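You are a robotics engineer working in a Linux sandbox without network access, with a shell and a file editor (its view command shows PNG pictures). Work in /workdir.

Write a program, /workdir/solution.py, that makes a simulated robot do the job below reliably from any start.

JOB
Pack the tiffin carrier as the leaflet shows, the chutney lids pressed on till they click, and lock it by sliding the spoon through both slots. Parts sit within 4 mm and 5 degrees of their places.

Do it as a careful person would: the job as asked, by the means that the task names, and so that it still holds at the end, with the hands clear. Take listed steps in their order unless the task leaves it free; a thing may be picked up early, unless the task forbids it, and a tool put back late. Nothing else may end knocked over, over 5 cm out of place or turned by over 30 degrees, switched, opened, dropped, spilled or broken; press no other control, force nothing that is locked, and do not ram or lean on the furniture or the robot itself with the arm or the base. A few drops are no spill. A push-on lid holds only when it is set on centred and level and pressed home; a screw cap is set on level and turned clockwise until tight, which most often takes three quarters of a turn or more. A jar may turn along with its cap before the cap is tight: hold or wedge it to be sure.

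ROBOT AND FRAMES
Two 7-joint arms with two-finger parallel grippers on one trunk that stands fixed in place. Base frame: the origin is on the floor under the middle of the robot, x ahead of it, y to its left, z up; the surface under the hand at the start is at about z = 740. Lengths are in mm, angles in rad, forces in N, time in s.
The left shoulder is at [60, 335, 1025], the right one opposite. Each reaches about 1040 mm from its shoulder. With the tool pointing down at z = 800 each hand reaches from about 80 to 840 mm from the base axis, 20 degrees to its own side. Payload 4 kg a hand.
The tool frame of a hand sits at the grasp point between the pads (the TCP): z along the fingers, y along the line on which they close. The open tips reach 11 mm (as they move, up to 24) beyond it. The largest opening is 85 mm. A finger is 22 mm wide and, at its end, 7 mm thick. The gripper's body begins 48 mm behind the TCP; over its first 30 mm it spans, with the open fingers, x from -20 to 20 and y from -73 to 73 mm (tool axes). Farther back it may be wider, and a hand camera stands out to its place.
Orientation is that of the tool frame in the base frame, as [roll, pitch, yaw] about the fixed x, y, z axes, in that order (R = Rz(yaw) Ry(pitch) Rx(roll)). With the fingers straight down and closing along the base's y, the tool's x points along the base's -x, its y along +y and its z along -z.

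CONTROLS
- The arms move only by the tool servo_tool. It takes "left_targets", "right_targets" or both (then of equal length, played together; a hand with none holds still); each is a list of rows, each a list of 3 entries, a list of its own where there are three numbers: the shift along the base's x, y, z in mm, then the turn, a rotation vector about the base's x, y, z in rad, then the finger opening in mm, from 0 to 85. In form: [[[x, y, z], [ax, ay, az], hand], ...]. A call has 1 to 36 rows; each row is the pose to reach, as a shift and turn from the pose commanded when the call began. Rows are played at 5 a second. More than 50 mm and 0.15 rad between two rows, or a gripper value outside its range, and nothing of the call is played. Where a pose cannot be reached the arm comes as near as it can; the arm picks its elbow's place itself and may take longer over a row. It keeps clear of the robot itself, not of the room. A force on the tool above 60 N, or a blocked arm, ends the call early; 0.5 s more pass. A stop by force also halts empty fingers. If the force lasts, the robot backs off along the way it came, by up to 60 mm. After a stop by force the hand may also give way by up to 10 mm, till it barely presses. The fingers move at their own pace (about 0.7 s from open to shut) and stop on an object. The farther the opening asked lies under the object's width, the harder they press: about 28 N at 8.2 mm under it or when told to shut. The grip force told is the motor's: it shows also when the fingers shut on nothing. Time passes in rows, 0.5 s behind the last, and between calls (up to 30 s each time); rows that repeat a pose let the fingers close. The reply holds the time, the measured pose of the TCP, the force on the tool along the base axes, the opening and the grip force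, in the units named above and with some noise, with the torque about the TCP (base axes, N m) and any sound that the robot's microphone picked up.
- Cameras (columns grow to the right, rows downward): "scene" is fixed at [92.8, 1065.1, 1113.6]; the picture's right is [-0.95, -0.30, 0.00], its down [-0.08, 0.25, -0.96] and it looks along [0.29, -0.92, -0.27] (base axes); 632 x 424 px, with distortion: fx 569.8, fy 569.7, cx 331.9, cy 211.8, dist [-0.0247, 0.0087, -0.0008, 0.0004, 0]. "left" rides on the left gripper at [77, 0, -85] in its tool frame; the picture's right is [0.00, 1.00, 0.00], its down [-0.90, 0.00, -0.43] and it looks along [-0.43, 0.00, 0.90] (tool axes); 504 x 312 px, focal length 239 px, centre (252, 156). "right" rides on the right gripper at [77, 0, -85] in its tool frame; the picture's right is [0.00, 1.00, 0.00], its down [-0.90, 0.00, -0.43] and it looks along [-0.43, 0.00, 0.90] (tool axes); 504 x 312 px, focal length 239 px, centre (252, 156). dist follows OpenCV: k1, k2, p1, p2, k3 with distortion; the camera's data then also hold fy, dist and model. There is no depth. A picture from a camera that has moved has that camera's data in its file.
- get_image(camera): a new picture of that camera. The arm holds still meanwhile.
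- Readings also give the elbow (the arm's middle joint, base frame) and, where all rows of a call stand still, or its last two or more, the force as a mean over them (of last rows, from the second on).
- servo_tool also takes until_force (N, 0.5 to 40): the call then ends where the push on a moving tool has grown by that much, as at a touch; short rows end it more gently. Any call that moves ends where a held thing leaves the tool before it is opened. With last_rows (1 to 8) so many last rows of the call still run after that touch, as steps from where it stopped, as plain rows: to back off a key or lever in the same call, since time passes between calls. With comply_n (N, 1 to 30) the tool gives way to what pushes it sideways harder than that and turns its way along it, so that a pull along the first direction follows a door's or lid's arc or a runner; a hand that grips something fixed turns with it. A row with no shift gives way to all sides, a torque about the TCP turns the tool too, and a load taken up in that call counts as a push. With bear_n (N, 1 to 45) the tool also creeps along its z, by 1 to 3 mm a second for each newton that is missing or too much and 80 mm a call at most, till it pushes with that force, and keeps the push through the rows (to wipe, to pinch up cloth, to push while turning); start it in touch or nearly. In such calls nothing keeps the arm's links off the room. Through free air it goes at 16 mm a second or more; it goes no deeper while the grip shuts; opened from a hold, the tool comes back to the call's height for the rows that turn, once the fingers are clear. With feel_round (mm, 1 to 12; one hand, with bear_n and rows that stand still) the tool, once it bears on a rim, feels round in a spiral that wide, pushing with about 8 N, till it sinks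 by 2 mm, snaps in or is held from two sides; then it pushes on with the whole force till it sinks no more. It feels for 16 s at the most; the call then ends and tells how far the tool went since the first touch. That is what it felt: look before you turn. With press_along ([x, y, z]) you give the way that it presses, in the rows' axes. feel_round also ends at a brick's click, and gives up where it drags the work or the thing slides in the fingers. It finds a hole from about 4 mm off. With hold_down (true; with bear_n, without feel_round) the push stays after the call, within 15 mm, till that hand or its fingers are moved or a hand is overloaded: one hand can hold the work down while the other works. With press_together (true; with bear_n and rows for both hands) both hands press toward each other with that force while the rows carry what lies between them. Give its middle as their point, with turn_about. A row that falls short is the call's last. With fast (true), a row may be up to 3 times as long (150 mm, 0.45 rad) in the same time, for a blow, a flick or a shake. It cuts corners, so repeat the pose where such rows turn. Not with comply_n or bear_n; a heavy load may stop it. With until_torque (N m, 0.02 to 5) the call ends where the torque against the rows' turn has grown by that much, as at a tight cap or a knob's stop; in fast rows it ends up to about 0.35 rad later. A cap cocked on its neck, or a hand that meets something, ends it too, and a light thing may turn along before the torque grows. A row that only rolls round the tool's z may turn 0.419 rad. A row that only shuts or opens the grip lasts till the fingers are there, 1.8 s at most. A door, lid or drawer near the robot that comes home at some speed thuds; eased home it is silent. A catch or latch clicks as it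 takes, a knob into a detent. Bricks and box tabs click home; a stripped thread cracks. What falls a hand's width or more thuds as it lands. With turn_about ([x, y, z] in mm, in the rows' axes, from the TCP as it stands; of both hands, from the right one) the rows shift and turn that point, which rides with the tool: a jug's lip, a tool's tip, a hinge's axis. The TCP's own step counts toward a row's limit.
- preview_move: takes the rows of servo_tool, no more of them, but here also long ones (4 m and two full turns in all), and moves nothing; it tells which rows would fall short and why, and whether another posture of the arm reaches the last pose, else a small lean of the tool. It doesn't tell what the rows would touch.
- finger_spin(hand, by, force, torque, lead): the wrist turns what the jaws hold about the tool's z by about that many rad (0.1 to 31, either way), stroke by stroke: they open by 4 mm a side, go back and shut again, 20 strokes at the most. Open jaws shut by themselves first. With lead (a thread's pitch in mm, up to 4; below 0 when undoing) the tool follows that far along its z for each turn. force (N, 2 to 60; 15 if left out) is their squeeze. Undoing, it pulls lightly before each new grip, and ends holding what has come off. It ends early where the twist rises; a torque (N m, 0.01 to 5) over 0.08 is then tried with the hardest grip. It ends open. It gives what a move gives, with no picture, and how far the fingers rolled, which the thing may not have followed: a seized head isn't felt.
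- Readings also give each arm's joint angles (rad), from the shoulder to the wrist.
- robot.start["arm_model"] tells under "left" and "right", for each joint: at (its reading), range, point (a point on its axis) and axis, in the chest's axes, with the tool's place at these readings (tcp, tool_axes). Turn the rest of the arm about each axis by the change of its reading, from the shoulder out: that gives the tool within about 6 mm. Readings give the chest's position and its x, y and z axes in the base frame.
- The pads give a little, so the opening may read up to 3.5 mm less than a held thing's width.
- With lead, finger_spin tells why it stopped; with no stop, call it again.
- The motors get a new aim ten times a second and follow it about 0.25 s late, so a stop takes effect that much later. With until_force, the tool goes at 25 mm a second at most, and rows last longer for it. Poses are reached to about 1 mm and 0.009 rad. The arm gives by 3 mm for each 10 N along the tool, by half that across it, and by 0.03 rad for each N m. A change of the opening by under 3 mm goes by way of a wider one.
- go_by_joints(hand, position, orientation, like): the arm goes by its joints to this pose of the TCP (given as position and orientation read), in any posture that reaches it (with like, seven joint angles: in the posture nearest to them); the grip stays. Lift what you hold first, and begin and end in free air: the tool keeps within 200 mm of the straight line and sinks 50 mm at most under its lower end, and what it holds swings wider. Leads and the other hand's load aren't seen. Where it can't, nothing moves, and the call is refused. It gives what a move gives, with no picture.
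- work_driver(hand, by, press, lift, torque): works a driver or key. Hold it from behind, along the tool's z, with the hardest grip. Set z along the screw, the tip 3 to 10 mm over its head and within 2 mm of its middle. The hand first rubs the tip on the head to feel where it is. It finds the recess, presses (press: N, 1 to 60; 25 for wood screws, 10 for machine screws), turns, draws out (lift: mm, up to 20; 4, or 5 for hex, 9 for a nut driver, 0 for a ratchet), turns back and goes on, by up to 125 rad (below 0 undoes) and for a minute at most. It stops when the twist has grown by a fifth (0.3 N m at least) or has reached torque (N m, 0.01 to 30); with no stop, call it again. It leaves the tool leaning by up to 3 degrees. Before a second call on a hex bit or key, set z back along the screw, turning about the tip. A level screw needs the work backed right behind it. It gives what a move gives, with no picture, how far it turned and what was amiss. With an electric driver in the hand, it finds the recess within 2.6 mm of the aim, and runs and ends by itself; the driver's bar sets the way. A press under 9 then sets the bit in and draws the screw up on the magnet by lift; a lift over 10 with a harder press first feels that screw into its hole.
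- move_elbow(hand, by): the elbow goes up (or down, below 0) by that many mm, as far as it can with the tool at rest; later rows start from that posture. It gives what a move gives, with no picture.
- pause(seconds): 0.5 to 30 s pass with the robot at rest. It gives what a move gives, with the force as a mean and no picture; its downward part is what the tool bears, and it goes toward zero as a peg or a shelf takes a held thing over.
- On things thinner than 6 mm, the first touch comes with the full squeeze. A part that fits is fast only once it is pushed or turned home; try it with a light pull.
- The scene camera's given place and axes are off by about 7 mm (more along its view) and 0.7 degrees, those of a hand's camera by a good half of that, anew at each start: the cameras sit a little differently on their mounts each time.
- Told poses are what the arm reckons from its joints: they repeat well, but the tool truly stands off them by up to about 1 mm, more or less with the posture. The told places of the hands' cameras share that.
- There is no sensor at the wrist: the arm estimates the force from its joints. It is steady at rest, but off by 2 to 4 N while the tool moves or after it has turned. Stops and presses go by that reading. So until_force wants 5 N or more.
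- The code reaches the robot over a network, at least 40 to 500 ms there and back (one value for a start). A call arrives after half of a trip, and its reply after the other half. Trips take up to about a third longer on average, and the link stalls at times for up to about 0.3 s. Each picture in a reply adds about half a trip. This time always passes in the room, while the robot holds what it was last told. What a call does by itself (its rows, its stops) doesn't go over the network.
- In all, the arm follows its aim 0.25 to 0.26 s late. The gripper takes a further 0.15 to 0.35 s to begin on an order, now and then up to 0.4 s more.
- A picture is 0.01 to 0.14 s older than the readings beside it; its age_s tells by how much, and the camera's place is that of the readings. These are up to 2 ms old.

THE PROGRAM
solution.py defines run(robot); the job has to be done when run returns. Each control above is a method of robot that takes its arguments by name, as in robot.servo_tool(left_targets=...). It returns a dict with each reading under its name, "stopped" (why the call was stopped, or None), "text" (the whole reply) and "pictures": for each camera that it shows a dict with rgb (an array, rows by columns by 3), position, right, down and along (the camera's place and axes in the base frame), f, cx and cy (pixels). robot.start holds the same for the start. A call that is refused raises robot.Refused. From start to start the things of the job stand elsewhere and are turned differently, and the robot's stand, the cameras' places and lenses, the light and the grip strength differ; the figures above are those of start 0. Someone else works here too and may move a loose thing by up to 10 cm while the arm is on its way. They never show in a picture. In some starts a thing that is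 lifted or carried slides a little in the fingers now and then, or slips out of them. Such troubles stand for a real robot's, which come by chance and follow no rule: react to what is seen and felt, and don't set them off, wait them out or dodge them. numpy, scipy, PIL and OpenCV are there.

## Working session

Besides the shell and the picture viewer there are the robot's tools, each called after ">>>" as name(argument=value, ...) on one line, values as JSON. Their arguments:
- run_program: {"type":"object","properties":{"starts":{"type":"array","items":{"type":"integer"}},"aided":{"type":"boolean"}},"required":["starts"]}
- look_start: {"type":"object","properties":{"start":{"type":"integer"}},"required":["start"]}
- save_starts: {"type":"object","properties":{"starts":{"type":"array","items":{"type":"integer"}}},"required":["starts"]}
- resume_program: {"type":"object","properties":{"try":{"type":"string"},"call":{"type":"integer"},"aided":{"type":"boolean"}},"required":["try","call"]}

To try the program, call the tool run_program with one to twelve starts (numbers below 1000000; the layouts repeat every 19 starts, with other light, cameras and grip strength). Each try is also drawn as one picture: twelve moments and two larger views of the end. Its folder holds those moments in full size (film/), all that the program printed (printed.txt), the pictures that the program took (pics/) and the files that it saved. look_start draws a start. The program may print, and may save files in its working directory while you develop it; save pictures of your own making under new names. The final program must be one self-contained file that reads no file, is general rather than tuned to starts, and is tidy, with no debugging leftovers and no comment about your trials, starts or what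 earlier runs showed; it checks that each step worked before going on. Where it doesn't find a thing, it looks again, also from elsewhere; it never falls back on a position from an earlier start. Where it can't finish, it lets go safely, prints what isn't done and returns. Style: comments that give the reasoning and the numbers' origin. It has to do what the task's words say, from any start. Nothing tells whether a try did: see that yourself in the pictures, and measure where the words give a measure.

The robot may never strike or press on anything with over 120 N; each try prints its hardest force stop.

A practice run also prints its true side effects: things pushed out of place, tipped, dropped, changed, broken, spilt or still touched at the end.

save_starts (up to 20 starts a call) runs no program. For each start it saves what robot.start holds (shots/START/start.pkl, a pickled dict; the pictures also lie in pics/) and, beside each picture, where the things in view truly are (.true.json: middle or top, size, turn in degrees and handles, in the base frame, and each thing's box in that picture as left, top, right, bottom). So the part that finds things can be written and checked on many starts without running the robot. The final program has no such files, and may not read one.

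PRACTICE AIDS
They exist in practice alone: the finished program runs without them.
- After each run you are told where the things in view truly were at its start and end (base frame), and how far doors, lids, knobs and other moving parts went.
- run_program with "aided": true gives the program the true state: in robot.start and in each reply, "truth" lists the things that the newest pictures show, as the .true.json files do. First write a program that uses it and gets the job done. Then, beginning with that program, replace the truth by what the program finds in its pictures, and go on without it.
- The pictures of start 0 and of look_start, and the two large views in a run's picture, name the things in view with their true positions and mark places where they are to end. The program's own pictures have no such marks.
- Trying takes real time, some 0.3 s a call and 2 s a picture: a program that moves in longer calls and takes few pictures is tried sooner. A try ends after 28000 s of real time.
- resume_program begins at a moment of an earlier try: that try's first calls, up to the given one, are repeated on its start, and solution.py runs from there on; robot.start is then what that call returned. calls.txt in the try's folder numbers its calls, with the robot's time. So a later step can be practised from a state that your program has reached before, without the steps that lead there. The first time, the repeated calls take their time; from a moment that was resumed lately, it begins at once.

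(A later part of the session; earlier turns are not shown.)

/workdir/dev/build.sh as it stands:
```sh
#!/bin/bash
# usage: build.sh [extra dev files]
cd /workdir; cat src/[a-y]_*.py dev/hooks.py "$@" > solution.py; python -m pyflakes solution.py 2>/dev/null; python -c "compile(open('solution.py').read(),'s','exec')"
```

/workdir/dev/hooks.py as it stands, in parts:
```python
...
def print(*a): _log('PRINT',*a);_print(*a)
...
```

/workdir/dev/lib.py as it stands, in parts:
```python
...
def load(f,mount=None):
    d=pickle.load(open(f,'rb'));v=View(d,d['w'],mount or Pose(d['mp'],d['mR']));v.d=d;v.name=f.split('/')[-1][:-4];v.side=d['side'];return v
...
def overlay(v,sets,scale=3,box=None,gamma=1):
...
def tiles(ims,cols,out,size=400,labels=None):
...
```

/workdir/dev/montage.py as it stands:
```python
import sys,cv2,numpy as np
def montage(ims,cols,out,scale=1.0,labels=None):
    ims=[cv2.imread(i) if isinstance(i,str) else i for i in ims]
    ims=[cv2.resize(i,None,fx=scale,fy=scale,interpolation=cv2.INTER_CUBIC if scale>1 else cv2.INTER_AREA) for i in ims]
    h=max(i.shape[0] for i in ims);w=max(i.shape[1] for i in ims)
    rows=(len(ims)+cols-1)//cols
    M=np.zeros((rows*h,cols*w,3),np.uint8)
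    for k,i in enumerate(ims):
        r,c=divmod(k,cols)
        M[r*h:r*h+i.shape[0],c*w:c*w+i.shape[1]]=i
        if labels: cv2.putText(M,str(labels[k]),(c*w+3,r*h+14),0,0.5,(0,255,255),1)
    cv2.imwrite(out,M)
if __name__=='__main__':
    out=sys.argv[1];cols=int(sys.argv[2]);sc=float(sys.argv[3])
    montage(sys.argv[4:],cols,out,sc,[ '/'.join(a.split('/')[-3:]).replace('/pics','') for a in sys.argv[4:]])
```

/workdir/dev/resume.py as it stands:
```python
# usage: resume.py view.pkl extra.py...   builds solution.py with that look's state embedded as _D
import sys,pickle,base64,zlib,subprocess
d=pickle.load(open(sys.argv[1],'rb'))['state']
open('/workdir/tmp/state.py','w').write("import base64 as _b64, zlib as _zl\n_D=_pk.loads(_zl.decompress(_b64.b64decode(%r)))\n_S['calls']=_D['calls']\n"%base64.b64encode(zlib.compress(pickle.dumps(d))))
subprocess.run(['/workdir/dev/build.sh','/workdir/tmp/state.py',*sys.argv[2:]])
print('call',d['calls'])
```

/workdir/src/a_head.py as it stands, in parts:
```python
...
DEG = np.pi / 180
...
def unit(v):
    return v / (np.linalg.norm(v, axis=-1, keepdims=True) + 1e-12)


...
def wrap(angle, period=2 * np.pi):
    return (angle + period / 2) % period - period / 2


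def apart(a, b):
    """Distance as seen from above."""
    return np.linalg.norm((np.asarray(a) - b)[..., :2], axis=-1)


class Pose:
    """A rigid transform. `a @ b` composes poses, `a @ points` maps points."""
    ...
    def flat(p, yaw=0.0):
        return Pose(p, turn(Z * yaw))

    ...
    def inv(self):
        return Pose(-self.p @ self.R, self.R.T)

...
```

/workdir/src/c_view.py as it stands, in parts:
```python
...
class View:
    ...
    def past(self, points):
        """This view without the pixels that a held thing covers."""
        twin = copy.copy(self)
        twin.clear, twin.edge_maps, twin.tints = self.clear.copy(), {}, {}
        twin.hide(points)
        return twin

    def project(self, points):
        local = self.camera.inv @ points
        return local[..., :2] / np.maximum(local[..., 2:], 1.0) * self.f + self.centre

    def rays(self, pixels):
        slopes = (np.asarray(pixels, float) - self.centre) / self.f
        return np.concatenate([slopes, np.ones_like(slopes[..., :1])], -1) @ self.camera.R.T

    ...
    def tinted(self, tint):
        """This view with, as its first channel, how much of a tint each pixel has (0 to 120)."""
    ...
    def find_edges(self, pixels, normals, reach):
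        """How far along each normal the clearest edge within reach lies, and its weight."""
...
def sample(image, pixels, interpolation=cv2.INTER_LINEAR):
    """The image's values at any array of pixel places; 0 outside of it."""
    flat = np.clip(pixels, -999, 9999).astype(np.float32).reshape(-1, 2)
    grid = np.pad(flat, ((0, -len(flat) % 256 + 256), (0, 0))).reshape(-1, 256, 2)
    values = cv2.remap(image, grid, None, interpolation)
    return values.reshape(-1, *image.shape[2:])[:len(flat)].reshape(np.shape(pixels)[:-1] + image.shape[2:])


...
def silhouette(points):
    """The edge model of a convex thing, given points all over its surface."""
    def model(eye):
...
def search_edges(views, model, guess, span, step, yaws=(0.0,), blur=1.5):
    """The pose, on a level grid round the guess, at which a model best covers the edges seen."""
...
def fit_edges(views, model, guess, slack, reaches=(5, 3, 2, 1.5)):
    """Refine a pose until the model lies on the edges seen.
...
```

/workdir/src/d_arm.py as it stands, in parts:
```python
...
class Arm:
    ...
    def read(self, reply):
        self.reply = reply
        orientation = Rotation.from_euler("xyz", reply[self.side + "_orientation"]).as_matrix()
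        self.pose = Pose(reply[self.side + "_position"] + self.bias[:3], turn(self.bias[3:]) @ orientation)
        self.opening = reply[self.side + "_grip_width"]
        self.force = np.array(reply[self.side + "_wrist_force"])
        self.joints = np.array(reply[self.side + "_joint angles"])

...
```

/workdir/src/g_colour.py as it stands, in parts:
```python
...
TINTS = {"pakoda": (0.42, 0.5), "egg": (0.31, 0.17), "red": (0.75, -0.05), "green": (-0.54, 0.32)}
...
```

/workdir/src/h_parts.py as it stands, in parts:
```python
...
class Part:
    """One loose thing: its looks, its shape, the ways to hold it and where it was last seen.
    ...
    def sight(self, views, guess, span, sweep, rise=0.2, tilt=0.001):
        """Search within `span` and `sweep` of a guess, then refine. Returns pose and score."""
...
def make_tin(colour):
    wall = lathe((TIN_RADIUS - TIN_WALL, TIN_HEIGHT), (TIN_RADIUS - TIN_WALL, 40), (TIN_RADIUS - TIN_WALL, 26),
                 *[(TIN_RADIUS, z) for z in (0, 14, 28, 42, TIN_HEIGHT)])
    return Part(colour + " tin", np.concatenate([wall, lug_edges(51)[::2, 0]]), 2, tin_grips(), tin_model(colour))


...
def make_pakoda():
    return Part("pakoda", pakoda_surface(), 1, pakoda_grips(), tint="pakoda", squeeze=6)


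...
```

>>> resume_program(try="008_start0", call=83, aided=true)

```text
start 0: the program ran to its end; ended at 362 s after 140 calls; force stops 0; side effects: none; picture: runs/009_start0/film.png
truly, at the start (base frame, mm): tiffin frame middle [383.0, 121.0, 845.0], turned 9.0 degrees; red-banded tin middle [474.0, 320.0, 772.0], turned -90.0 degrees; yellow-banded tin middle [324.0, 490.0, 772.0], turned -90.0 degrees; green-banded tin middle [324.0, 320.0, 772.0], turned -90.0 degrees; fried pakoda middle [249.0, 191.0, 752.0], turned -59.0 degrees; fried pakoda middle [219.0, -120.0, 752.0], turned 81.0 degrees; fried pakoda middle [570.0, -154.0, 752.0], turned -3.0 degrees; fried pakoda middle [313.0, -73.0, 756.0], turned 120.0 degrees; fried pakoda middle [257.0, 85.0, 752.0], turned 91.0 degrees; fried pakoda middle [271.0, -16.0, 756.0], turned -101.0 degrees; hard-boiled egg middle [526.0, -372.0, 760.0], turned 33.0 degrees; hard-boiled egg middle [247.0, -362.0, 760.0], turned -73.0 degrees; mint chutney pot middle [433.0, -24.0, 760.0], turned -147.0 degrees; tomato chutney pot middle [437.0, -107.0, 760.0], turned -90.0 degrees; tiffin lid middle [474.0, 490.0, 755.0], turned -90.0 degrees; locking spoon middle [501.0, -144.0, 757.0], turned -90.0 degrees
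truly, at the end (base frame, mm): tiffin frame middle [383.0, 121.0, 845.0], turned 10.0 degrees; red-banded tin middle [382.0, 122.0, 774.0], turned -170.0 degrees; yellow-banded tin middle [324.0, 490.0, 772.0], turned -90.0 degrees; green-banded tin middle [324.0, 320.0, 772.0], turned -90.0 degrees; fried pakoda middle [249.0, 191.0, 752.0], turned -59.0 degrees; fried pakoda middle [219.0, -120.0, 752.0], turned 81.0 degrees; fried pakoda middle [570.0, -154.0, 752.0], turned 1.0 degrees; fried pakoda middle [313.0, -73.0, 756.0], turned 120.0 degrees; fried pakoda middle [257.0, 85.0, 752.0], turned 91.0 degrees; fried pakoda middle [271.0, -16.0, 756.0], turned -101.0 degrees; hard-boiled egg middle [526.0, -372.0, 760.0], turned 33.0 degrees; hard-boiled egg middle [247.0, -362.0, 760.0], turned -73.0 degrees; mint chutney pot middle [433.0, -24.0, 760.0], turned -147.0 degrees; tomato chutney pot middle [437.0, -107.0, 760.0], turned -90.0 degrees; tiffin lid middle [474.0, 490.0, 755.0], turned -90.0 degrees; locking spoon middle [501.0, -144.0, 757.0], turned -90.0 degrees
follow(self.between(self.pose, goal), speed)
    ~~~~~~~~~~~^^^^^^^^^^^^^^^^^^^^^^^^^^^^^^^^^^^^^^
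  File "solution.py", line 452, in follow
    raise Trouble(f"the {self.side} hand did not get there: {stopped or 'it fell short'}")
<run_path>.Trouble: the right hand did not get there: it fell short

sim 362.3 real 459 pics 23
```

```bash
cd /workdir; grep -v '^  File\|^    \|Traceback' runs/009_start0/log.txt | cut -c1-200 | sed "s/'name': 'fried pakoda', //; s/'size': [^]]*], //" ; grep -A12 Traceback runs/009_start0/log.txt | grep -v '\^'
```

```text
187s c91 look v000_r_look_down__look [ 541.1 -138.7  871.9] [150 -26  -1] w 85.2 q [ 0.5  0.6 -0.1  1.8  0.8  0.7 -1.7]
187s c91   sight pakoda 0.82 [ 569.6 -154.6  740. ] yaw -4.7 tilt 0.0 moved [-0.4  0.1 -0. ] [ 0.  -0.   4.1] err [-0.4 -0.6 -0. ] yaw -1.7 ttilt 0
193s c95 look v001_r__main__look [ 569.4 -154.4  768.9] [60  0  0] w 85.2 q [ 0.3  0.9 -0.   1.5  0.   0.8 -2.4]
200s c100 look v002_r__main__look [ 569.8 -154.5  768.3] [90  0  0] w 85.2 q [ 0.3  0.9 -0.1  1.5  0.1  0.8 -2. ]
210s c105 look v003_r__main__look [ 569.5 -154.2  768.1] [-180    0    0] w 85.2 q [ 0.1  0.9 -0.5  1.5  0.5  0.9 -0.7]
217s c110 look v004_r__main__look [ 569.5 -153.8  768.3] [-120    0    0] w 85.2 q [-0.1  1.  -0.7  1.5  0.8  0.9  0.2]
225s c115 look v005_r__main__look [ 569.3 -154.7  767.9] [-90   0   0] w 85.2 q [-0.1  1.  -0.8  1.5  0.9  1.   0.6]
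234s c120 look v006_r__main__look [ 569.7 -154.6  767.9] [ 0 30  0] w 85.2 q [-0.1  1.  -0.8  2.   1.9  0.8  1.1]
249s c126 look v007_r__main__look [ 569.2 -154.2  768.2] [30 30  0] w 85.2 q [ 0.1  0.8 -0.3  2.1 -0.1 -0.2 -2.7]
249s c126 CROWD inf
265s c131   grip 38.0 -> 38.0 0.0 F [ 2.3  2.9 -0.6]
267s c132   feel_to left 0.4 [0.3 0.1 0.3] z 765.9 F [-1.3 -1.5  0.5]
268s c134 look v008_r__main__look [ 569.8 -154.5  766. ] [-5  0  0] w 38.0 q [-0.2  1.3 -1.2  1.5  1.2  1.3  1.9]
268s c134 CAL pakoda tip 2 {'centre': [570.0, -154.0, 752.0], 'yaw': -3.0, 'tilt': 0, 'foot_top_z': [740.0, 764.0]}
270s c135   grip 25.0 -> 28.4 6.4 F [-2.2 -1.2  0.6]
271s c136   CAL 5 28.4 6.7 [-2.1 -1.1  0.6] [0.2 0.1 2.6]
272s c137   grip 21.5 -> 28.1 16.3 F [-1.4 -1.9  1.7]
274s c138   CAL 8.5 28.1 16.6 [-1.1 -1.8  1.8] [0.3 0.1 2.5]
275s c139   grip 16.0 -> 26.0 22.5 F [-0.7 -1.7  0. ]
276s c140   CAL 14 26.0 22.5 [-1.  -1.7  0. ] [0.3 0.1 2.7]
277s c142 look v009_r__main__look [ 569.8 -154.5  766.3] [-4  0  0] w 26.0 q [-0.2  1.3 -1.2  1.5  1.2  1.3  1.9]
277s c142   CAL {'centre': [570.0, -154.0, 752.0], 'yaw': -3.0, 'tilt': 1, 'foot_top_z': [740.0, 765.0]}
278s c143   grip 38.0 -> 38.4 0.1 F [-2.5 -1.  -0.1]
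279s c144   feel_to left 0.6 [ 0.1 -0.5  0.3] z 769.9 F [ 1.8 -1.1  0. ]
280s c146 look v010_r__main__look [ 569.7 -155.2  769.7] [-5  0  0] w 38.4 q [-0.2  1.3 -1.2  1.5  1.2  1.3  1.9]
280s c146 CAL pakoda tip 6 {'centre': [570.0, -154.0, 752.0], 'yaw': -3.0, 'tilt': 0, 'foot_top_z': [740.0, 764.0]}
282s c147   grip 25.0 -> 26.8 4.7 F [ 1.9 -0.2  0. ]
283s c148   CAL 5 26.8 4.6 [ 2.3 -0.4  0. ] [ 0.1 -0.6  6.3]
284s c149   grip 21.5 -> 26.4 11.0 F [ 2.6  0.2 -0.1]
285s c150   CAL 8.5 26.4 11.8 [2.6 0.2 0. ] [ 0.1 -0.6  6.3]
286s c151   grip 16.0 -> 25.6 24.8 F [ 2.8  0.3 -0.1]
287s c152   CAL 14 25.6 24.6 [3.1 0.  0. ] [ 0.1 -0.6  6.3]
288s c154 look v011_r__main__look [ 569.7 -155.2  769.8] [-5  0  0] w 25.6 q [-0.2  1.3 -1.2  1.5  1.2  1.3  1.9]
288s c154   CAL {'centre': [570.0, -155.0, 752.0], 'yaw': -3.0, 'tilt': 0, 'foot_top_z': [740.0, 764.0]}
290s c155   grip 38.0 -> 38.4 0.1 F [2.7 0.1 0.2]
291s c156   feel_to left 0.3 [-0.3  0.2 -0. ] z 772.5 F [-1.  -0.2 -0.5]
292s c158 look v012_r__main__look [ 569.2 -154.4  772.4] [-5  0  0] w 38.0 q [-0.2  1.3 -1.2  1.5  1.2  1.3  1.9]
292s c158 CAL pakoda tip 9 {'centre': [570.0, -155.0, 752.0], 'yaw': -3.0, 'tilt': 0, 'foot_top_z': [740.0, 764.0]}
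293s c159   grip 25.0 -> 26.0 2.2 F [-0.4 -0.7 -0.2]
294s c160   CAL 5 26.0 2.1 [-0.5 -0.7  0.1] [-0.2  0.2  8.9]
296s c161   grip 21.5 -> 25.6 10.2 F [-0.3 -1.   0.1]
297s c162   CAL 8.5 25.6 10.0 [-0.2 -1.  -0.3] [-0.2  0.2  8.9]
298s c163   grip 16.0 -> 24.8 24.4 F [-0.8 -1.3  0. ]
299s c164   CAL 14 24.8 24.2 [-0.9 -1.1 -0.5] [-0.2  0.2  8.8]
300s c166 look v013_r__main__look [ 569.3 -154.3  772.3] [-5  0  0] w 24.8 q [-0.2  1.3 -1.2  1.5  1.2  1.3  1.9]
300s c166   CAL {'centre': [570.0, -155.0, 752.0], 'yaw': -2.0, 'tilt': 2, 'foot_top_z': [740.0, 765.0]}
301s c167   grip 38.0 -> 38.4 0.1 F [-1.5 -0.5 -0.6]
302s c168   feel_to left 0.2 [-0.1  0.   0.2] z 775.7 F [-0.5 -0.4  0.4]
304s c170 look v014_r__main__look [ 569.6 -154.4  776.1] [-5  0  0] w 38.4 q [-0.2  1.3 -1.3  1.5  1.2  1.3  1.9]
304s c170 CAL pakoda tip 12 {'centre': [570.0, -155.0, 752.0], 'yaw': -2.0, 'tilt': 0, 'foot_top_z': [740.0, 764.0]}
305s c171   grip 25.0 -> 25.2 0.0 F [-0.4 -0.5  0.4]
306s c172   CAL 5 25.2 0.0 [-0.3 -0.5  0.2] [-0.   0.2 12.4]
307s c173   grip 21.5 -> 23.6 5.6 F [ 0.  -0.4  0.6]
308s c174   CAL 8.5 23.6 5.5 [ 0.1 -0.2  0.5] [-0.   0.2 12.4]
310s c175   grip 16.0 -> 23.2 16.9 F [-0.2  0.5  0.2]
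311s c176   CAL 14 23.2 16.5 [0.5 0.6 1.1] [-0.   0.2 12.4]
312s c178 look v015_r__main__look [ 569.6 -154.4  775.9] [-5  0  0] w 23.2 q [-0.2  1.3 -1.3  1.5  1.2  1.3  1.9]
312s c178   CAL {'centre': [570.0, -154.0, 752.0], 'yaw': -2.0, 'tilt': 0, 'foot_top_z': [740.0, 764.0]}
314s c179   grip 38.0 -> 38.0 0.1 F [0.2 0.4 0.6]
315s c180   feel_to left 1.1 [-0.1 -1.  -0.5] z 777.1 F [-0.7  0.1 -0.4]
316s c182 look v016_r__main__look [ 569.5 -155.4  777.1] [-5  0  0] w 38.0 q [-0.2  1.2 -1.3  1.5  1.2  1.3  1.9]
316s c182 CAL pakoda tip 14 {'centre': [570.0, -154.0, 752.0], 'yaw': -2.0, 'tilt': 0, 'foot_top_z': [740.0, 764.0]}
317s c183   grip 25.0 -> 25.2 0.1 F [-0.4  0.   0. ]
318s c184   CAL 5 25.2 0.0 [-0.1 -0.1 -0.5] [-0.1 -0.8 13.5]
319s c185   grip 21.5 -> 23.2 4.2 F [ 1.  -0.2 -1.3]
320s c186   CAL 8.5 23.2 4.1 [ 0.7 -0.4 -0.9] [-0.1 -0.6 13.6]
322s c187   grip 16.0 -> 22.4 15.9 F [ 1.  -0.3 -0.2]
323s c188   CAL 14 22.4 15.4 [ 1.  -0.3 -0.5] [-0.1 -0.6 13.5]
324s c190 look v017_r__main__look [ 569.6 -155.3  777.2] [-5  0  0] w 22.4 q [-0.2  1.2 -1.3  1.5  1.2  1.3  1.9]
324s c190   CAL {'centre': [570.0, -155.0, 752.0], 'yaw': -2.0, 'tilt': 0, 'foot_top_z': [740.0, 764.0]}
326s c191   grip 38.0 -> 38.4 0.1 F [ 1.2 -0.2 -0.6]
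327s c192   feel_to left 0.8 [-0.5  0.2  0.6] z 780.2 F [-1.   0.8  0. ]
328s c194 look v018_r__main__look [ 569.1 -154.4  780.1] [-5  0  0] w 38.4 q [-0.2  1.2 -1.3  1.5  1.2  1.3  1.9]
328s c194 CAL pakoda tip 16 {'centre': [570.0, -155.0, 752.0], 'yaw': -2.0, 'tilt': 0, 'foot_top_z': [740.0, 764.0]}
329s c195   grip 25.0 -> 25.2 0.2 F [-0.2  0.3 -0.4]
330s c196   CAL 5 25.2 0.1 [0.3 0.8 0. ] [-0.4  0.2 16.5]
331s c197   grip 21.5 -> 21.6 0.5 F [0.2 0.7 0.8]
332s c198   CAL 8.5 21.6 0.2 [0.1 0.3 0.8] [-0.4  0.2 16.7]
334s c199   grip 16.0 -> 17.6 4.6 F [-0.9  0.5  3.5]
335s c200   CAL 14 17.6 4.4 [-1.1  0.4  3.2] [ 0.4  1.  18.4]
336s c202 look v019_r__main__look [ 569.9 -153.6  782. ] [-5  0  0] w 17.6 q [-0.2  1.2 -1.3  1.5  1.2  1.3  1.9]
336s c202   CAL {'centre': [570.0, -153.0, 753.0], 'yaw': 0.0, 'tilt': 6, 'foot_top_z': [739.0, 766.0]}
337s c203   grip 38.0 -> 38.0 0.0 F [0.4 0.  0.4]
339s c204   feel_to left 1.0 [-0.4 -0.8  0.2] z 781.7 F [-0.2  0.3 -0.9]
340s c206 look v020_r__main__look [ 569.1 -155.3  781.5] [-5  0  0] w 38.0 q [-0.2  1.2 -1.3  1.5  1.2  1.3  1.9]
340s c206 CAL pakoda tip 18 {'centre': [570.0, -154.0, 752.0], 'yaw': 0.0, 'tilt': 0, 'foot_top_z': [740.0, 764.0]}
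341s c207   grip 25.0 -> 25.2 0.0 F [-0.8 -0.8  0.8]
342s c208   CAL 5 25.2 0.0 [-0.3 -0.7  0.4] [-0.4 -0.8 18.1]
344s c209   grip 21.5 -> 21.2 0.1 F [-0.5 -0.7 -0.2]
345s c210   CAL 8.5 21.2 0.0 [-1.2  0.2  0. ] [-0.4 -0.8 18. ]
346s c211   grip 16.0 -> 17.2 2.1 F [-1.3 -0.5  1.6]
347s c212   CAL 14 17.2 2.4 [-1.3 -0.6  1.7] [-0.4 -0.8 18.5]
348s c214 look v021_r__main__look [ 569.2 -155.3  782.1] [-4  0  0] w 17.2 q [-0.2  1.2 -1.3  1.5  1.2  1.3  1.9]
348s c214   CAL {'centre': [570.0, -154.0, 752.0], 'yaw': 1.0, 'tilt': 1, 'foot_top_z': [740.0, 765.0]}
350s c215   grip 38.0 -> 38.0 0.0 F [-2.3  0.1  0.8]
359s c222 look v022_r_look_down__look [ 246.2 -417.8  908.4] [-90 -14   0] w 85.2 q [-1.8  0.9 -1.8  2.3  0.7  1.2  1.2]
359s c222   sight egg 0.84 [ 246.2 -363.   740. ] yaw -74.5 tilt 0.0 moved [-0.   0.5  0. ] [ 0.  -0.   1.7] err [-0.8 -1.   0. ] yaw -1.5 ttilt 20
359s c222 CROWD inf
<run_path>.Trouble: the right hand did not get there: it fell short

362s c224 Traceback (most recent call last):
  File "solution.py", line 1468, in run
    try: _main(_Robot(robot))
  File "solution.py", line 1491, in _main
    H.travel(h+40*Z);arm.set_grip(w+8)
  File "solution.py", line 1211, in travel
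    arm.move(goal)
  File "solution.py", line 455, in move
    self.follow(self.between(self.pose, goal), speed)
```

```bash
cd /workdir
cat > dev/t14.py <<'E'
exec(open('/workdir/dev/lib.py').read())
P=make_pakoda()
ims=[];lab=[]
for f in sorted(glob.glob('runs/009_start0/v*.pkl'))[0:8]:
    v=load(f)
    T=[t for t in v.d['truth'] if 'pakoda' in t['name']]
    t=min(T,key=lambda t:np.linalg.norm(v.tool.p-t['centre']))
    pose=Pose.flat(np.array(t['centre'])-12*Z,t['yaw']*DEG)
    u=v.project(np.array(t['centre'],float));h=27*239/np.linalg.norm(v.camera.p-t['centre'])
    ims.append(overlay(v,[pose@P.model(pose.inv@v.camera.p)],6,[u[0]-h,u[1]-h,u[0]+h,u[1]+h])[::-1,::-1]);lab.append(v.name)
tiles(ims[:8],4,'tmp/a.png',330,lab)
E
python dev/t14.py
```

```text
(no output)
```

View /workdir/tmp/a.png

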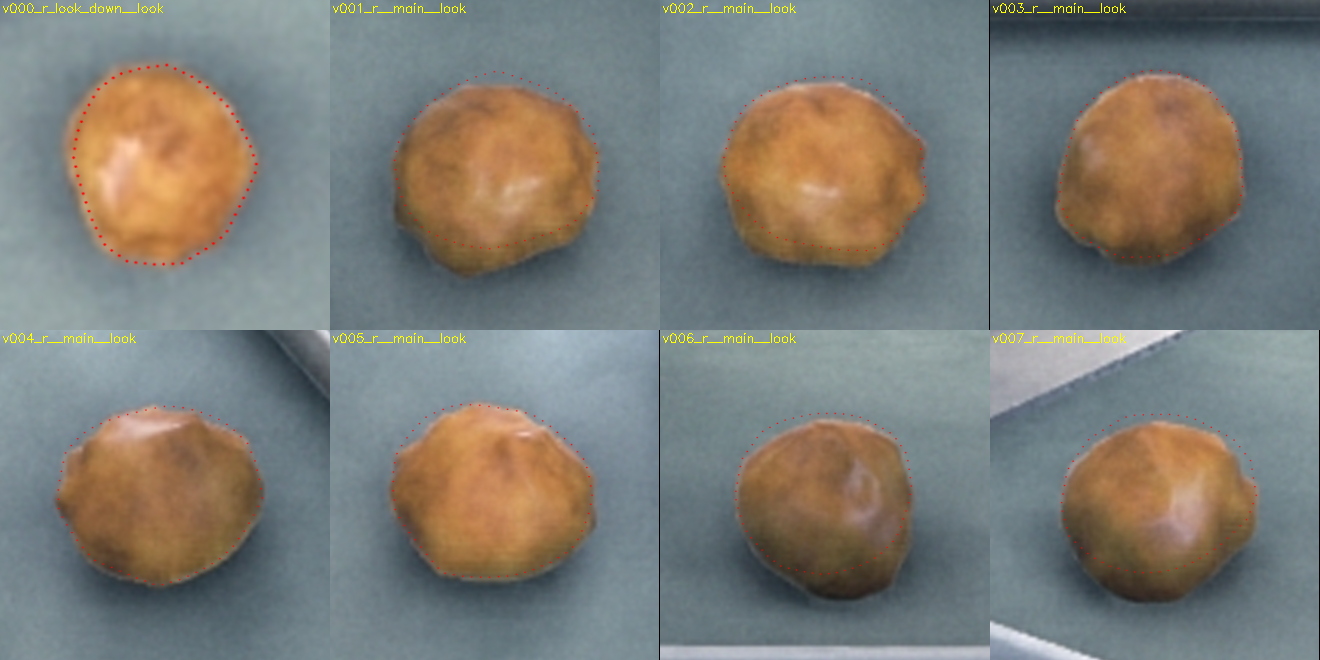

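```bash
cd /workdir && cat > dev/t16.py <<'E'
exec(open('/workdir/dev/lib.py').read())
# gather silhouettes of pakodas
def contour(v,c,tint,R=24):
    tv=v.tinted(tint);u=v.project(c);d=np.linalg.norm(v.camera.p-c);s=239/(v.camera.inv@c)[2]
    a=np.linspace(0,2*np.pi,72,endpoint=False);n=np.c_[np.cos(a),np.sin(a)]
    r=np.arange(0.33*R*s,1.1*R*s,0.25)
    prof=sample(tv.rgb[...,0],u+n[:,None]*r[:,None])
    k=(prof>55).cumsum(1);k=(2*k-np.arange(len(r))).argmax(1)
    px=u+n*r[k][:,None]
    gap,w,vis=tv.find_edges(px,n,1.5)
    ok=vis&(k>1)&(k<len(r)-3)
    return px+n*gap[:,None],ok
D=[]
for f in sorted(glob.glob('runs/00[89]_start*/v*.pkl')):
    if 'check_load' in f: continue
    v=load(f)
    for t in v.d['truth']:
        if 'pakoda' not in t['name'] or t['tilt']>0 or t['centre'][2]>757: continue
        c=np.array(t['centre'],float);d=np.linalg.norm(v.camera.p-c)
        if d>270 or np.linalg.norm(v.project(c)-v.centre)>190: continue
        px,ok=contour(v,c,TINTS['pakoda'])
        if not ok.all(): continue
        rr=np.linalg.norm(px-px.mean(0),axis=1)*d/239
        if abs(np.diff(np.r_[rr,rr[:2]],2)).max()>2.5: continue
        pose=Pose.flat(c-12*Z,t['yaw']*DEG)
        eye=pose.inv@v.camera.p;rays=unit(v.rays(px)@pose.R)
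        ax=np.linalg.svd((12*Z-eye)[None])[2];ax[0]=unit(12*Z-eye)
        fl=(rays@ax[1:].T)/(rays@ax[0])[:,None]
        b=np.linspace(0,2*np.pi,48,endpoint=False);m=np.c_[np.cos(b),np.sin(b)]
        h=(fl@m.T).max(0);N=unit(m@ax[1:]-h[:,None]*ax[0])
        D.append((N,N@eye,d,f,np.degrees(np.arcsin(-ax[0][2]))))
print(len(D),np.sort([round(e[4]) for e in D]))
pickle.dump(D,open('tmp/pak.pkl','wb'))
E
python dev/t16.py
cat > dev/t17.py <<'E'
exec(open('/workdir/dev/lib.py').read())
D=pickle.load(open('tmp/pak.pkl','rb'))
N=np.array([e[0] for e in D]);H=np.array([e[1] for e in D]);dist=np.array([e[2] for e in D])
for K in (30,42,60):
    i=np.arange(K)+.5;z=1-2*i/K;ph=i*2.39996
    V0=np.c_[17*np.sqrt(1-z*z)*np.cos(ph),15*np.sqrt(1-z*z)*np.sin(ph),11+13*z];V=V0.copy()
    off=np.zeros((len(D),3));W=(150/dist)[:,None]**2*np.ones_like(H);fat=0
    for it in range(150):
        S=N@V.T;idx=S.argmax(2);res=H-S.max(2)-(N*off[:,None]).sum(2)-fat*dist[:,None]/239
        w=W/(1+(res/.5)**2)
        for k in range(K):
            m=idx==k;A=N[m]
            if m.sum()<8 and it<100:
                j=np.unravel_index(np.argsort((res*W).ravel())[-np.random.randint(20,200)],res.shape);n=N[j];tw=np.argsort(-V@n)[:3];p=V[tw].mean(0);V[k]=p+n*((V@n).max()-p@n+.2);continue
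            V[k]+=.6*np.linalg.solve((A.T*w[m])@A+.15*np.eye(3),(A.T*w[m])@res[m]);V[k,2]=np.clip(V[k,2],0,25.5)
        res=H-(N@V.T).max(2)-fat*dist[:,None]/239
        for j in range(len(D)):
            off[j]=np.linalg.solve((N[j].T*w[j])@N[j]+np.diag([.2,.2,1.5]),(N[j].T*w[j])@res[j])
        V+=off.mean(0)*.5
    res=res-(N*off[:,None]).sum(2)
    print(K,'rms',res.std(),np.median(abs(res)),'off',off.std(0),off.mean(0),V.min(0),V.max(0),np.polyfit(dist/239,res.mean(1),1))
    pickle.dump(V,open(f'tmp/pakV{K}.pkl','wb'))
V=pickle.load(open('tmp/pakV42.pkl','rb'));print(V[np.argsort(V[:,2])].round(1).tolist())
E
python dev/t17.py
```

```text
40 [46 46 47 47 51 51 52 52 53 54 59 64 64 64 65 66 66 66 68 68 68 68 68 69 69 72 73 86 88 88 88 89 89 89 89 89 89 89 90 90]
30 rms 0.39199278185252956 0.18584051395617518 off [0.98 1.26 0.19] [ 0. -0. -0.] [-16.37 -14.95   1.36] [16.49 13.95 21.17] [ 0.01 -0.03]
42 rms 0.36268026465187303 0.17313249271348488 off [0.98 1.27 0.2 ] [ 0.  0. -0.] [-16.29 -14.93   1.74] [16.45 14.3  21.11] [-0.02 -0.02]
60 rms 0.35055981212938114 0.16150128629537952 off [0.98 1.27 0.21] [-0. -0. -0.] [-16.27 -14.92   1.49] [16.44 14.35 20.54] [ 0.   -0.04]
[[-9.7, -10.9, 1.7], [-13.7, -5.5, 2.1], [-12.2, -9.1, 2.7], [12.9, -8.6, 3.1], [0.9, -13.7, 3.3], [7.4, -13.5, 3.5], [-4.3, 12.0, 4.6], [14.4, 3.6, 4.6], [-16.3, 1.9, 5.3], [-10.5, -11.3, 6.1], [10.2, -13.4, 6.3], [7.1, 13.2, 7.5], [5.0, -14.9, 8.1], [7.6, -14.6, 8.1], [-13.7, -7.3, 8.2], [-11.6, 9.7, 8.4], [8.5, 13.0, 8.5], [6.2, 14.3, 9.4], [-0.5, -14.4, 9.4], [7.7, 13.8, 9.5], [-7.7, -12.9, 9.8], [-13.8, 7.9, 10.1], [16.4, -4.2, 10.4], [10.3, -13.5, 10.5], [-15.4, -3.4, 10.5], [9.3, 12.4, 10.8], [15.6, -6.9, 10.9], [11.1, -13.0, 11.0], [-16.0, 0.3, 11.1], [-0.3, 14.2, 11.6], [-6.2, 12.9, 12.7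], [15.3, -5.7, 13.5], [15.9, 3.0, 14.0], [-14.6, -2.1, 14.7], [-9.8, -8.6, 15.7], [14.9, 1.2, 16.3], [5.5, 11.5, 16.7], [-1.6, 12.7, 17.1], [-11.1, 7.7, 17.2], [11.4, 5.2, 17.7], [3.1, -11.2, 19.4], [7.2, -7.3, 21.1]]
```

```bash
cd /workdir && cat > dev/t18.py <<'E'
exec(open('/workdir/dev/lib.py').read())
Vs=[load(f) for f in sorted(glob.glob('runs/00[89]_start*/v*.pkl')) if 'overview' not in f and 'get_ready' not in f]
for K in (0,30,42):
    P=make_pakoda()
    if K: P=Part('pakoda',P.surface,1,model=silhouette(pickle.load(open(f'tmp/pakV{K}.pkl','rb'))),tint='pakoda')
    R={}
    for v in Vs:
        for t in v.d['truth']:
            c=np.array(t['centre'],float);d=np.linalg.norm(v.camera.p-c)
            if 'pakoda' not in t['name'] or d>350 or np.linalg.norm(v.project(c)-v.centre)>90: continue
            held=np.linalg.norm(v.tool.p-c)<40 and v.opening<30
            if 'check_load' in v.name and not held: continue
            pose=Pose.flat(c-12*Z,t['yaw']*DEG)
            p,s=P.sight([v],pose@Pose.flat((1,1,0),.1),6,.4)
            R.setdefault(('held' if held else 'close' if d<150 else 'hover' if d<200 else 'top' if d<270 else 'far',v.side),[]).append([*(p.p-pose.p)[:2],wrap(p.yaw-pose.yaw)/DEG,s])
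    for k,r in sorted(R.items()): r=np.array(r);print(K,k,len(r),r.mean(0),r.std(0),abs(r[:,2]).max().round(1))
E
python dev/t18.py
```

```text
0 ('close', 'right') 14 [-2.33 -0.65  9.15  0.6 ] [ 1.96  1.1  12.29  0.08] 23.5
0 ('far', 'left') 16 [ 0.66 -0.46 -1.63  0.55] [1.05 1.47 4.51 0.07] 13.4
0 ('far', 'right') 5 [-0.38 -0.98 -3.47  0.59] [0.5  0.52 2.5  0.06] 5.4
0 ('held', 'left') 16 [ 1.57 -0.89  8.6   0.35] [ 2.03  2.81 13.6   0.04] 26.7
0 ('held', 'right') 9 [-2.68  0.05 14.69  0.3 ] [ 0.57  1.09 14.21  0.03] 23.7
0 ('hover', 'left') 13 [ 0.62 -0.83  2.69  0.75] [1.22 1.31 3.85 0.02] 11.7
0 ('hover', 'right') 1 [-1.01  0.15 -2.03  0.73] [0. 0. 0. 0.] 2.0
0 ('top', 'left') 16 [ 0.6  -0.84 -0.21  0.78] [1.25 0.98 2.23 0.02] 5.4
0 ('top', 'right') 2 [-0.69 -0.4   1.01  0.81] [0.28 0.17 0.54 0.  ] 1.5
30 ('close', 'right') 14 [-0.65 -0.38  0.31  0.63] [0.31 0.5  2.14 0.07] 5.8
30 ('far', 'left') 16 [ 0.58 -0.65 -0.45  0.54] [1.17 1.24 4.67 0.07] 8.2
30 ('far', 'right') 5 [-0.42 -1.18 -3.61  0.57] [0.5  0.55 3.4  0.06] 6.0
30 ('held', 'left') 16 [ 0.59 -1.04  4.34  0.35] [ 1.31  1.34 12.65  0.06] 40.6
30 ('held', 'right') 9 [-0.34 -0.59 -2.34  0.32] [0.28 0.44 2.01 0.04] 6.6
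30 ('hover', 'left') 13 [ 0.58 -0.66 -0.34  0.76] [1.03 0.92 1.73 0.03] 4.1
30 ('hover', 'right') 1 [-0.06 -1.02 -2.89  0.78] [0. 0. 0. 0.] 2.9
30 ('top', 'left') 16 [ 0.58 -0.7  -0.26  0.78] [1.17 1.02 1.56 0.03] 3.6
30 ('top', 'right') 2 [-0.84 -0.23 -0.91  0.81] [0.39 0.01 0.48 0.  ] 1.4
42 ('close', 'right') 14 [-0.67 -0.23  1.11  0.64] [0.35 0.37 2.02 0.08] 5.4
42 ('far', 'left') 16 [ 0.66 -0.56  0.7   0.54] [1.   1.25 4.14 0.07] 9.2
42 ('far', 'right') 5 [-0.53 -1.06 -3.26  0.57] [0.38 0.54 2.8  0.06] 5.4
42 ('held', 'left') 16 [ 0.61 -0.95  3.09  0.35] [ 1.3   1.15 10.47  0.05] 29.7
42 ('held', 'right') 9 [-0.35 -0.18  0.84  0.32] [0.31 0.57 3.34 0.04] 6.5
42 ('hover', 'left') 13 [ 0.61 -0.65 -0.47  0.77] [1.02 0.93 1.4  0.02] 3.1
42 ('hover', 'right') 1 [-0.21 -1.05 -2.19  0.78] [0. 0. 0. 0.] 2.2
42 ('top', 'left') 16 [ 0.61 -0.67  0.4   0.79] [1.2  0.99 1.45 0.02] 3.0
42 ('top', 'right') 2 [-0.73 -0.3   0.05  0.82] [0.37 0.09 0.99 0.01] 1.0
```

```bash
cd /workdir && cat > dev/t19.py <<'E'
exec(open('/workdir/dev/lib.py').read())
Vs=[load(f) for f in sorted(glob.glob('runs/008_start*/v*check_load*.pkl'))]
P=make_pakoda();P=Part('pakoda',P.surface,1,model=silhouette(pickle.load(open(f'tmp/pakV30.pkl','rb'))),tint='pakoda')
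tin=make_tin('red');ims=[];lab=[]
for v in Vs:
    T=[t for t in v.d['truth'] if 'red-b' in t['name'] and t['centre'][2]==774]
    Q=[t for t in v.d['truth'] if 'pakoda' in t['name'] and np.linalg.norm(v.tool.p-t['centre'])<40]
    if not T or not Q or apart(v.tool.p,T[0]['centre'])>70: continue
    t,q=T[0],Q[0]
    pp=Pose.flat(np.array(q['centre'])-12*Z,q['yaw']*DEG);p1,s1=P.sight([v],pp,4,0)
    pose=Pose.flat(np.array(t['centre'])-28*Z,t['yaw']*DEG)
    w=v.past(p1@P.surface)
    p,s=tin.sight([w],pose,4,.04);p2,s2=tin.sight([w],pose,4,.04,rise=2)
    print(v.name,round(v.tool.p[2]),'pak',(p1.p-pp.p),'tin',p.p-pose.p,round(s,2),'free z',p2.p-pose.p,round(s2,2))
    if v.tool.p[2]<900: ims.append(overlay(v,[p2@tin.model(p2.inv@v.camera.p)],2));lab.append(v.name)
tiles(ims[:6],3,'tmp/a.png',(620,384),lab)
E
python dev/t19.py
```

```text
v022_l_check_load__look 999 pak [ 1.94  1.25 -0.  ] tin [ 2.39  0.3  -0.1 ] 0.27 free z [ 1.71 -0.01 -2.4 ] 0.28
v023_l_check_load__look 845 pak [ 1.65 -0.13 -0.01] tin [ 1.85 -0.04 -0.6 ] 0.35 free z [ 1.92 -0.18 -1.29] 0.37
v027_l_check_load__look 1001 pak [ 1.54 -0.08  0.  ] tin [ 1.81 -0.21 -0.1 ] 0.47 free z [ 1.48  0.84 -2.59] 0.48
v028_l_check_load__look 844 pak [ 1.21  0.34 -0.  ] tin [ 2.08  0.37 -0.17] 0.3 free z [ 1.04  1.71 -2.35] 0.34
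v032_l_check_load__look 1001 pak [ 1.28  0.44 -0.  ] tin [ 2.11 -0.02 -0.08] 0.41 free z [ 1.36  0.47 -2.44] 0.41
v033_l_check_load__look 846 pak [ 1.33 -0.13 -0.03] tin [ 0.49  0.63 -0.14] 0.26 free z [ 0.34  1.   -1.14] 0.27
v037_l_check_load__look 1001 pak [-3.76 -3.73  0.  ] tin [ 0.56 -0.26 -0.13] 0.43 free z [ 0.96  0.5  -1.98] 0.43
v038_l_check_load__look 844 pak [-2.77 -2.97  0.01] tin [ 0.59  0.11 -0.37] 0.4 free z [ 1.24  0.81 -1.37] 0.44
v042_r_check_load__look 1001 pak [-0.17 -1.02  0.04] tin [-0.5  -1.33 -0.13] 0.43 free z [-0.36 -2.15 -2.63] 0.44
v043_r_check_load__look 844 pak [-0.92 -0.87  0.02] tin [-0.78 -1.35 -0.26] 0.3 free z [-0.4  -2.09 -1.66] 0.32
v022_l_check_load__look 1001 pak [-1.38 -1.92  0.  ] tin [ 0.02 -1.96 -0.02] 0.29 free z [-0.49 -1.88 -1.96] 0.29
v023_l_check_load__look 847 pak [-0.07 -2.54 -0.02] tin [-0.03 -1.91 -0.03] 0.24 free z [-0.66 -1.95 -1.58] 0.25
v027_l_check_load__look 1001 pak [-0.04 -2.29 -0.  ] tin [ 0.47 -1.84 -0.09] 0.45 free z [-0.16 -1.62 -1.83] 0.46
v028_l_check_load__look 842 pak [-0.8  -2.05 -0.  ] tin [ 0.3  -1.62 -0.13] 0.3 free z [-1.51 -2.05 -2.23] 0.34
v032_l_check_load__look 1002 pak [-0.62 -1.49  0.01] tin [-0.24 -1.22 -0.09] 0.35 free z [-0.66 -1.66 -2.55] 0.37
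v033_l_check_load__look 847 pak [-0.86 -0.5   0.01] tin [ 0.18 -2.31 -0.04] 0.27 free z [-1.   -2.52 -1.94] 0.29
```

View /workdir/tmp/a.png

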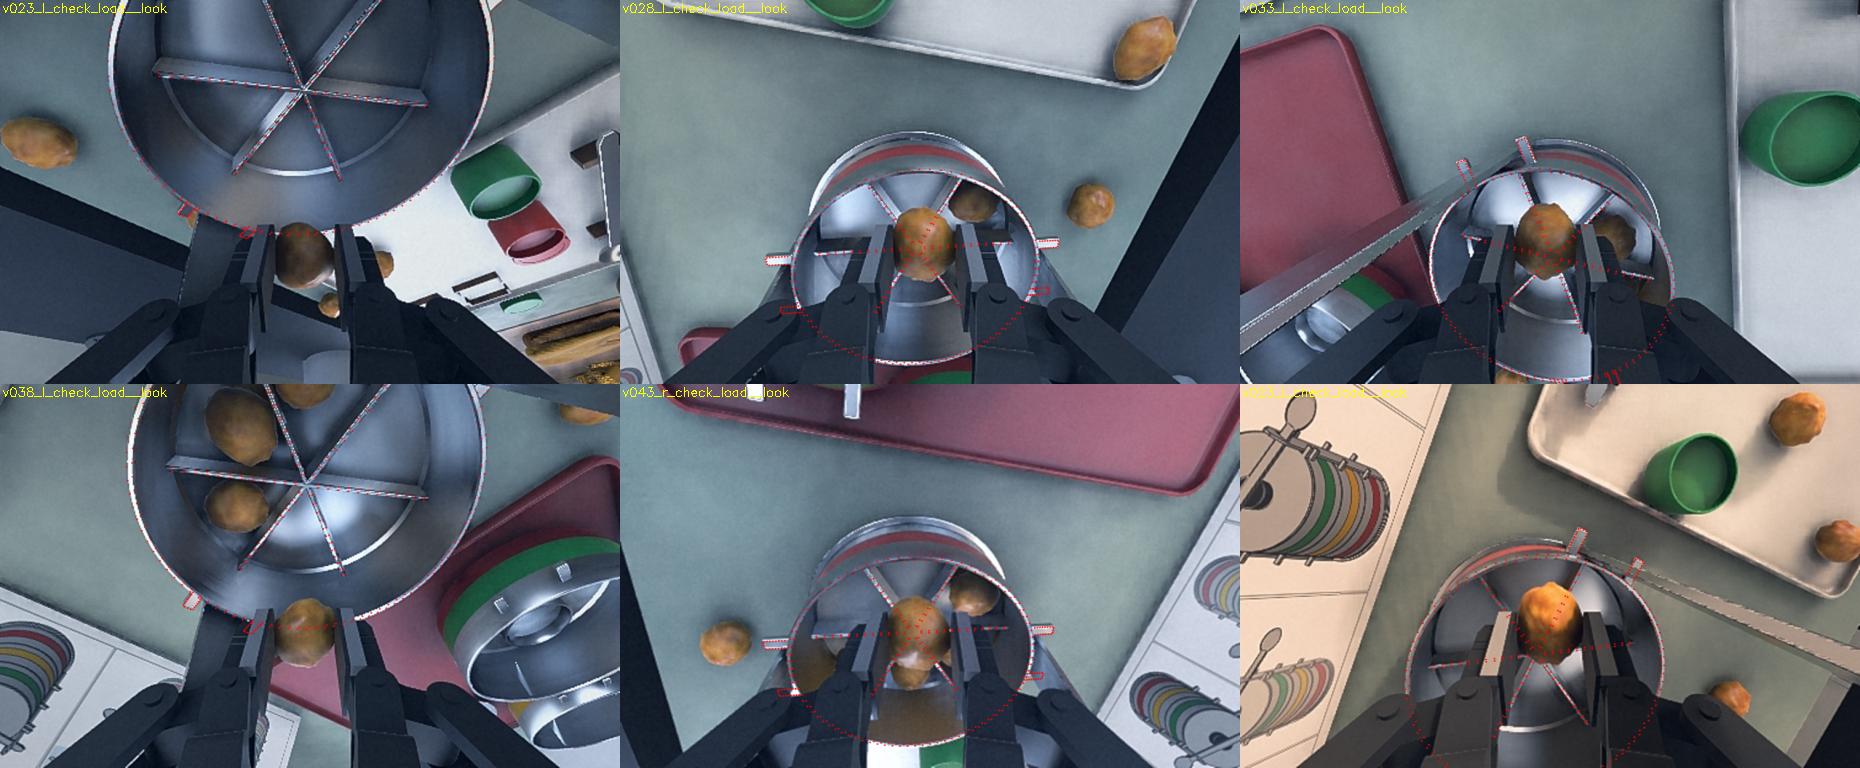

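```bash
cd /workdir && cat > dev/t19.py <<'E'
exec(open('/workdir/dev/lib.py').read())
Vs=[load(f) for f in sorted(glob.glob('runs/008_start*/v*check_load*.pkl'))]
P=make_pakoda();V=pickle.load(open(f'tmp/pakV30.pkl','rb'));P=Part('pakoda',P.surface,1,model=silhouette(V),tint='pakoda')
print(V[np.argsort(V[:,2])].round(1).tolist())
ims=[];lab=[]
for v in Vs:
    Q=[t for t in v.d['truth'] if 'pakoda' in t['name'] and np.linalg.norm(v.tool.p-t['centre'])<40]
    if not Q: continue
    q=Q[0]
    pp=Pose.flat(np.array(q['centre'])-12*Z,q['yaw']*DEG)
    pp=pp+(-v.tool.R[:,1]*(v.tool.inv@np.array(q['centre']))[1])
    out=[]
    for vs in ([v.tinted(P.tint)],[v],[v,v.tinted(P.tint)]):
        p=search_edges(vs,P.model,pp,6,1)[0];p=fit_edges(vs,P.model,p,[4,4,.2,.001,.001,.02],(3,2,1.5,1.5))[0]
        out+=[((p.p-pp.p)@v.tool.R)[:2],round(search_edges(vs,P.model,p,0,1,blur=1.)[1],2)]
    print(v.name,*out)
    ims.append(overlay(v,[p@P.model(p.inv@v.camera.p)],4,[202,155,302,245]));lab.append(v.name)
tiles(ims,8,'tmp/a.png',(200,180),lab)
E
python dev/t19.py
```

```text
[[-13.8, 0.2, 1.4], [-9.7, -10.7, 1.4], [-13.4, -6.1, 2.0], [7.4, -13.1, 2.6], [12.8, -9.3, 4.1], [-12.8, -9.1, 4.5], [-16.4, 1.8, 5.5], [-8.1, 11.0, 5.7], [10.1, -13.3, 5.8], [-10.5, -11.3, 5.9], [-0.3, 13.6, 6.7], [-6.6, -13.5, 8.8], [5.8, -15.0, 9.0], [7.8, 14.0, 9.1], [-13.8, 7.7, 9.2], [15.3, 4.6, 9.4], [16.5, -4.4, 10.0], [10.9, -13.2, 11.1], [-4.3, 13.5, 11.8], [15.7, -6.3, 12.4], [-15.5, -2.7, 12.4], [-11.7, 9.4, 14.0], [16.1, 2.0, 14.1], [-14.4, 2.0, 15.0], [-9.3, -9.5, 15.5], [-2.2, 13.5, 15.8], [14.6, 2.8, 16.4], [5.0, 10.9, 17.7], [7.3, -7.5, 20.9], [3.1, -9.6, 21.2]]
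v022_l_check_load__look [ 2.22 -0.26] 0.32 [ 2.78 -0.55] 0.34 [ 2.47 -0.38] 0.32
v023_l_check_load__look [ 0.93 -0.42] 0.24 [ 2.06 -0.54] 0.37 [ 1.65 -0.73] 0.29
v027_l_check_load__look [ 0.32 -0.  ] 0.41 [ 0.11 -0.14] 0.33 [ 0.22 -0.1 ] 0.37
v028_l_check_load__look [-0.18 -0.13] 0.42 [-0.22 -0.19] 0.35 [-0.19 -0.18] 0.39
v032_l_check_load__look [1.75 1.07] 0.38 [1.29 0.26] 0.37 [1.24 0.28] 0.37
v033_l_check_load__look [1.38 0.56] 0.39 [1.3  0.51] 0.42 [1.35 0.53] 0.4
v037_l_check_load__look [4.96 1.55] 0.21 [-5.24  2.43] 0.2 [-5.06  2.42] 0.19
v038_l_check_load__look [4.02 1.59] 0.2 [4.52 2.73] 0.17 [4.08 1.56] 0.17
v042_r_check_load__look [-0.9  -0.44] 0.41 [-0.88 -0.23] 0.38 [-0.83 -0.36] 0.4
v043_r_check_load__look [-0.68 -0.5 ] 0.33 [-0.8  -0.49] 0.33 [-0.74 -0.5 ] 0.33
v022_l_check_load__look [1.23 0.99] 0.38 [1.09 0.67] 0.46 [1.16 0.86] 0.42
v023_l_check_load__look [2.51 1.25] 0.32 [2.08 0.71] 0.44 [2.13 0.67] 0.38
v027_l_check_load__look [ 0.15 -0.12] 0.4 [ 0.25 -0.22] 0.4 [ 0.2  -0.16] 0.4
v028_l_check_load__look [-0.59  0.04] 0.38 [-0.49 -0.2 ] 0.32 [-0.54 -0.17] 0.35
v032_l_check_load__look [-1.6  -0.03] 0.42 [-1.59 -0.35] 0.31 [-1.59 -0.17] 0.37
v033_l_check_load__look [-0.86 -0.45] 0.35 [-1.06  0.19] 0.31 [-1.03 -0.1 ] 0.32
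v037_l_check_load__look [1.49 0.99] 0.39 [1.57 0.95] 0.47 [1.52 0.97] 0.43
v022_l_check_load__look [ 2.13 -1.41] 0.35 [ 2.28 -0.3 ] 0.54 [ 2.18 -0.33] 0.44
```

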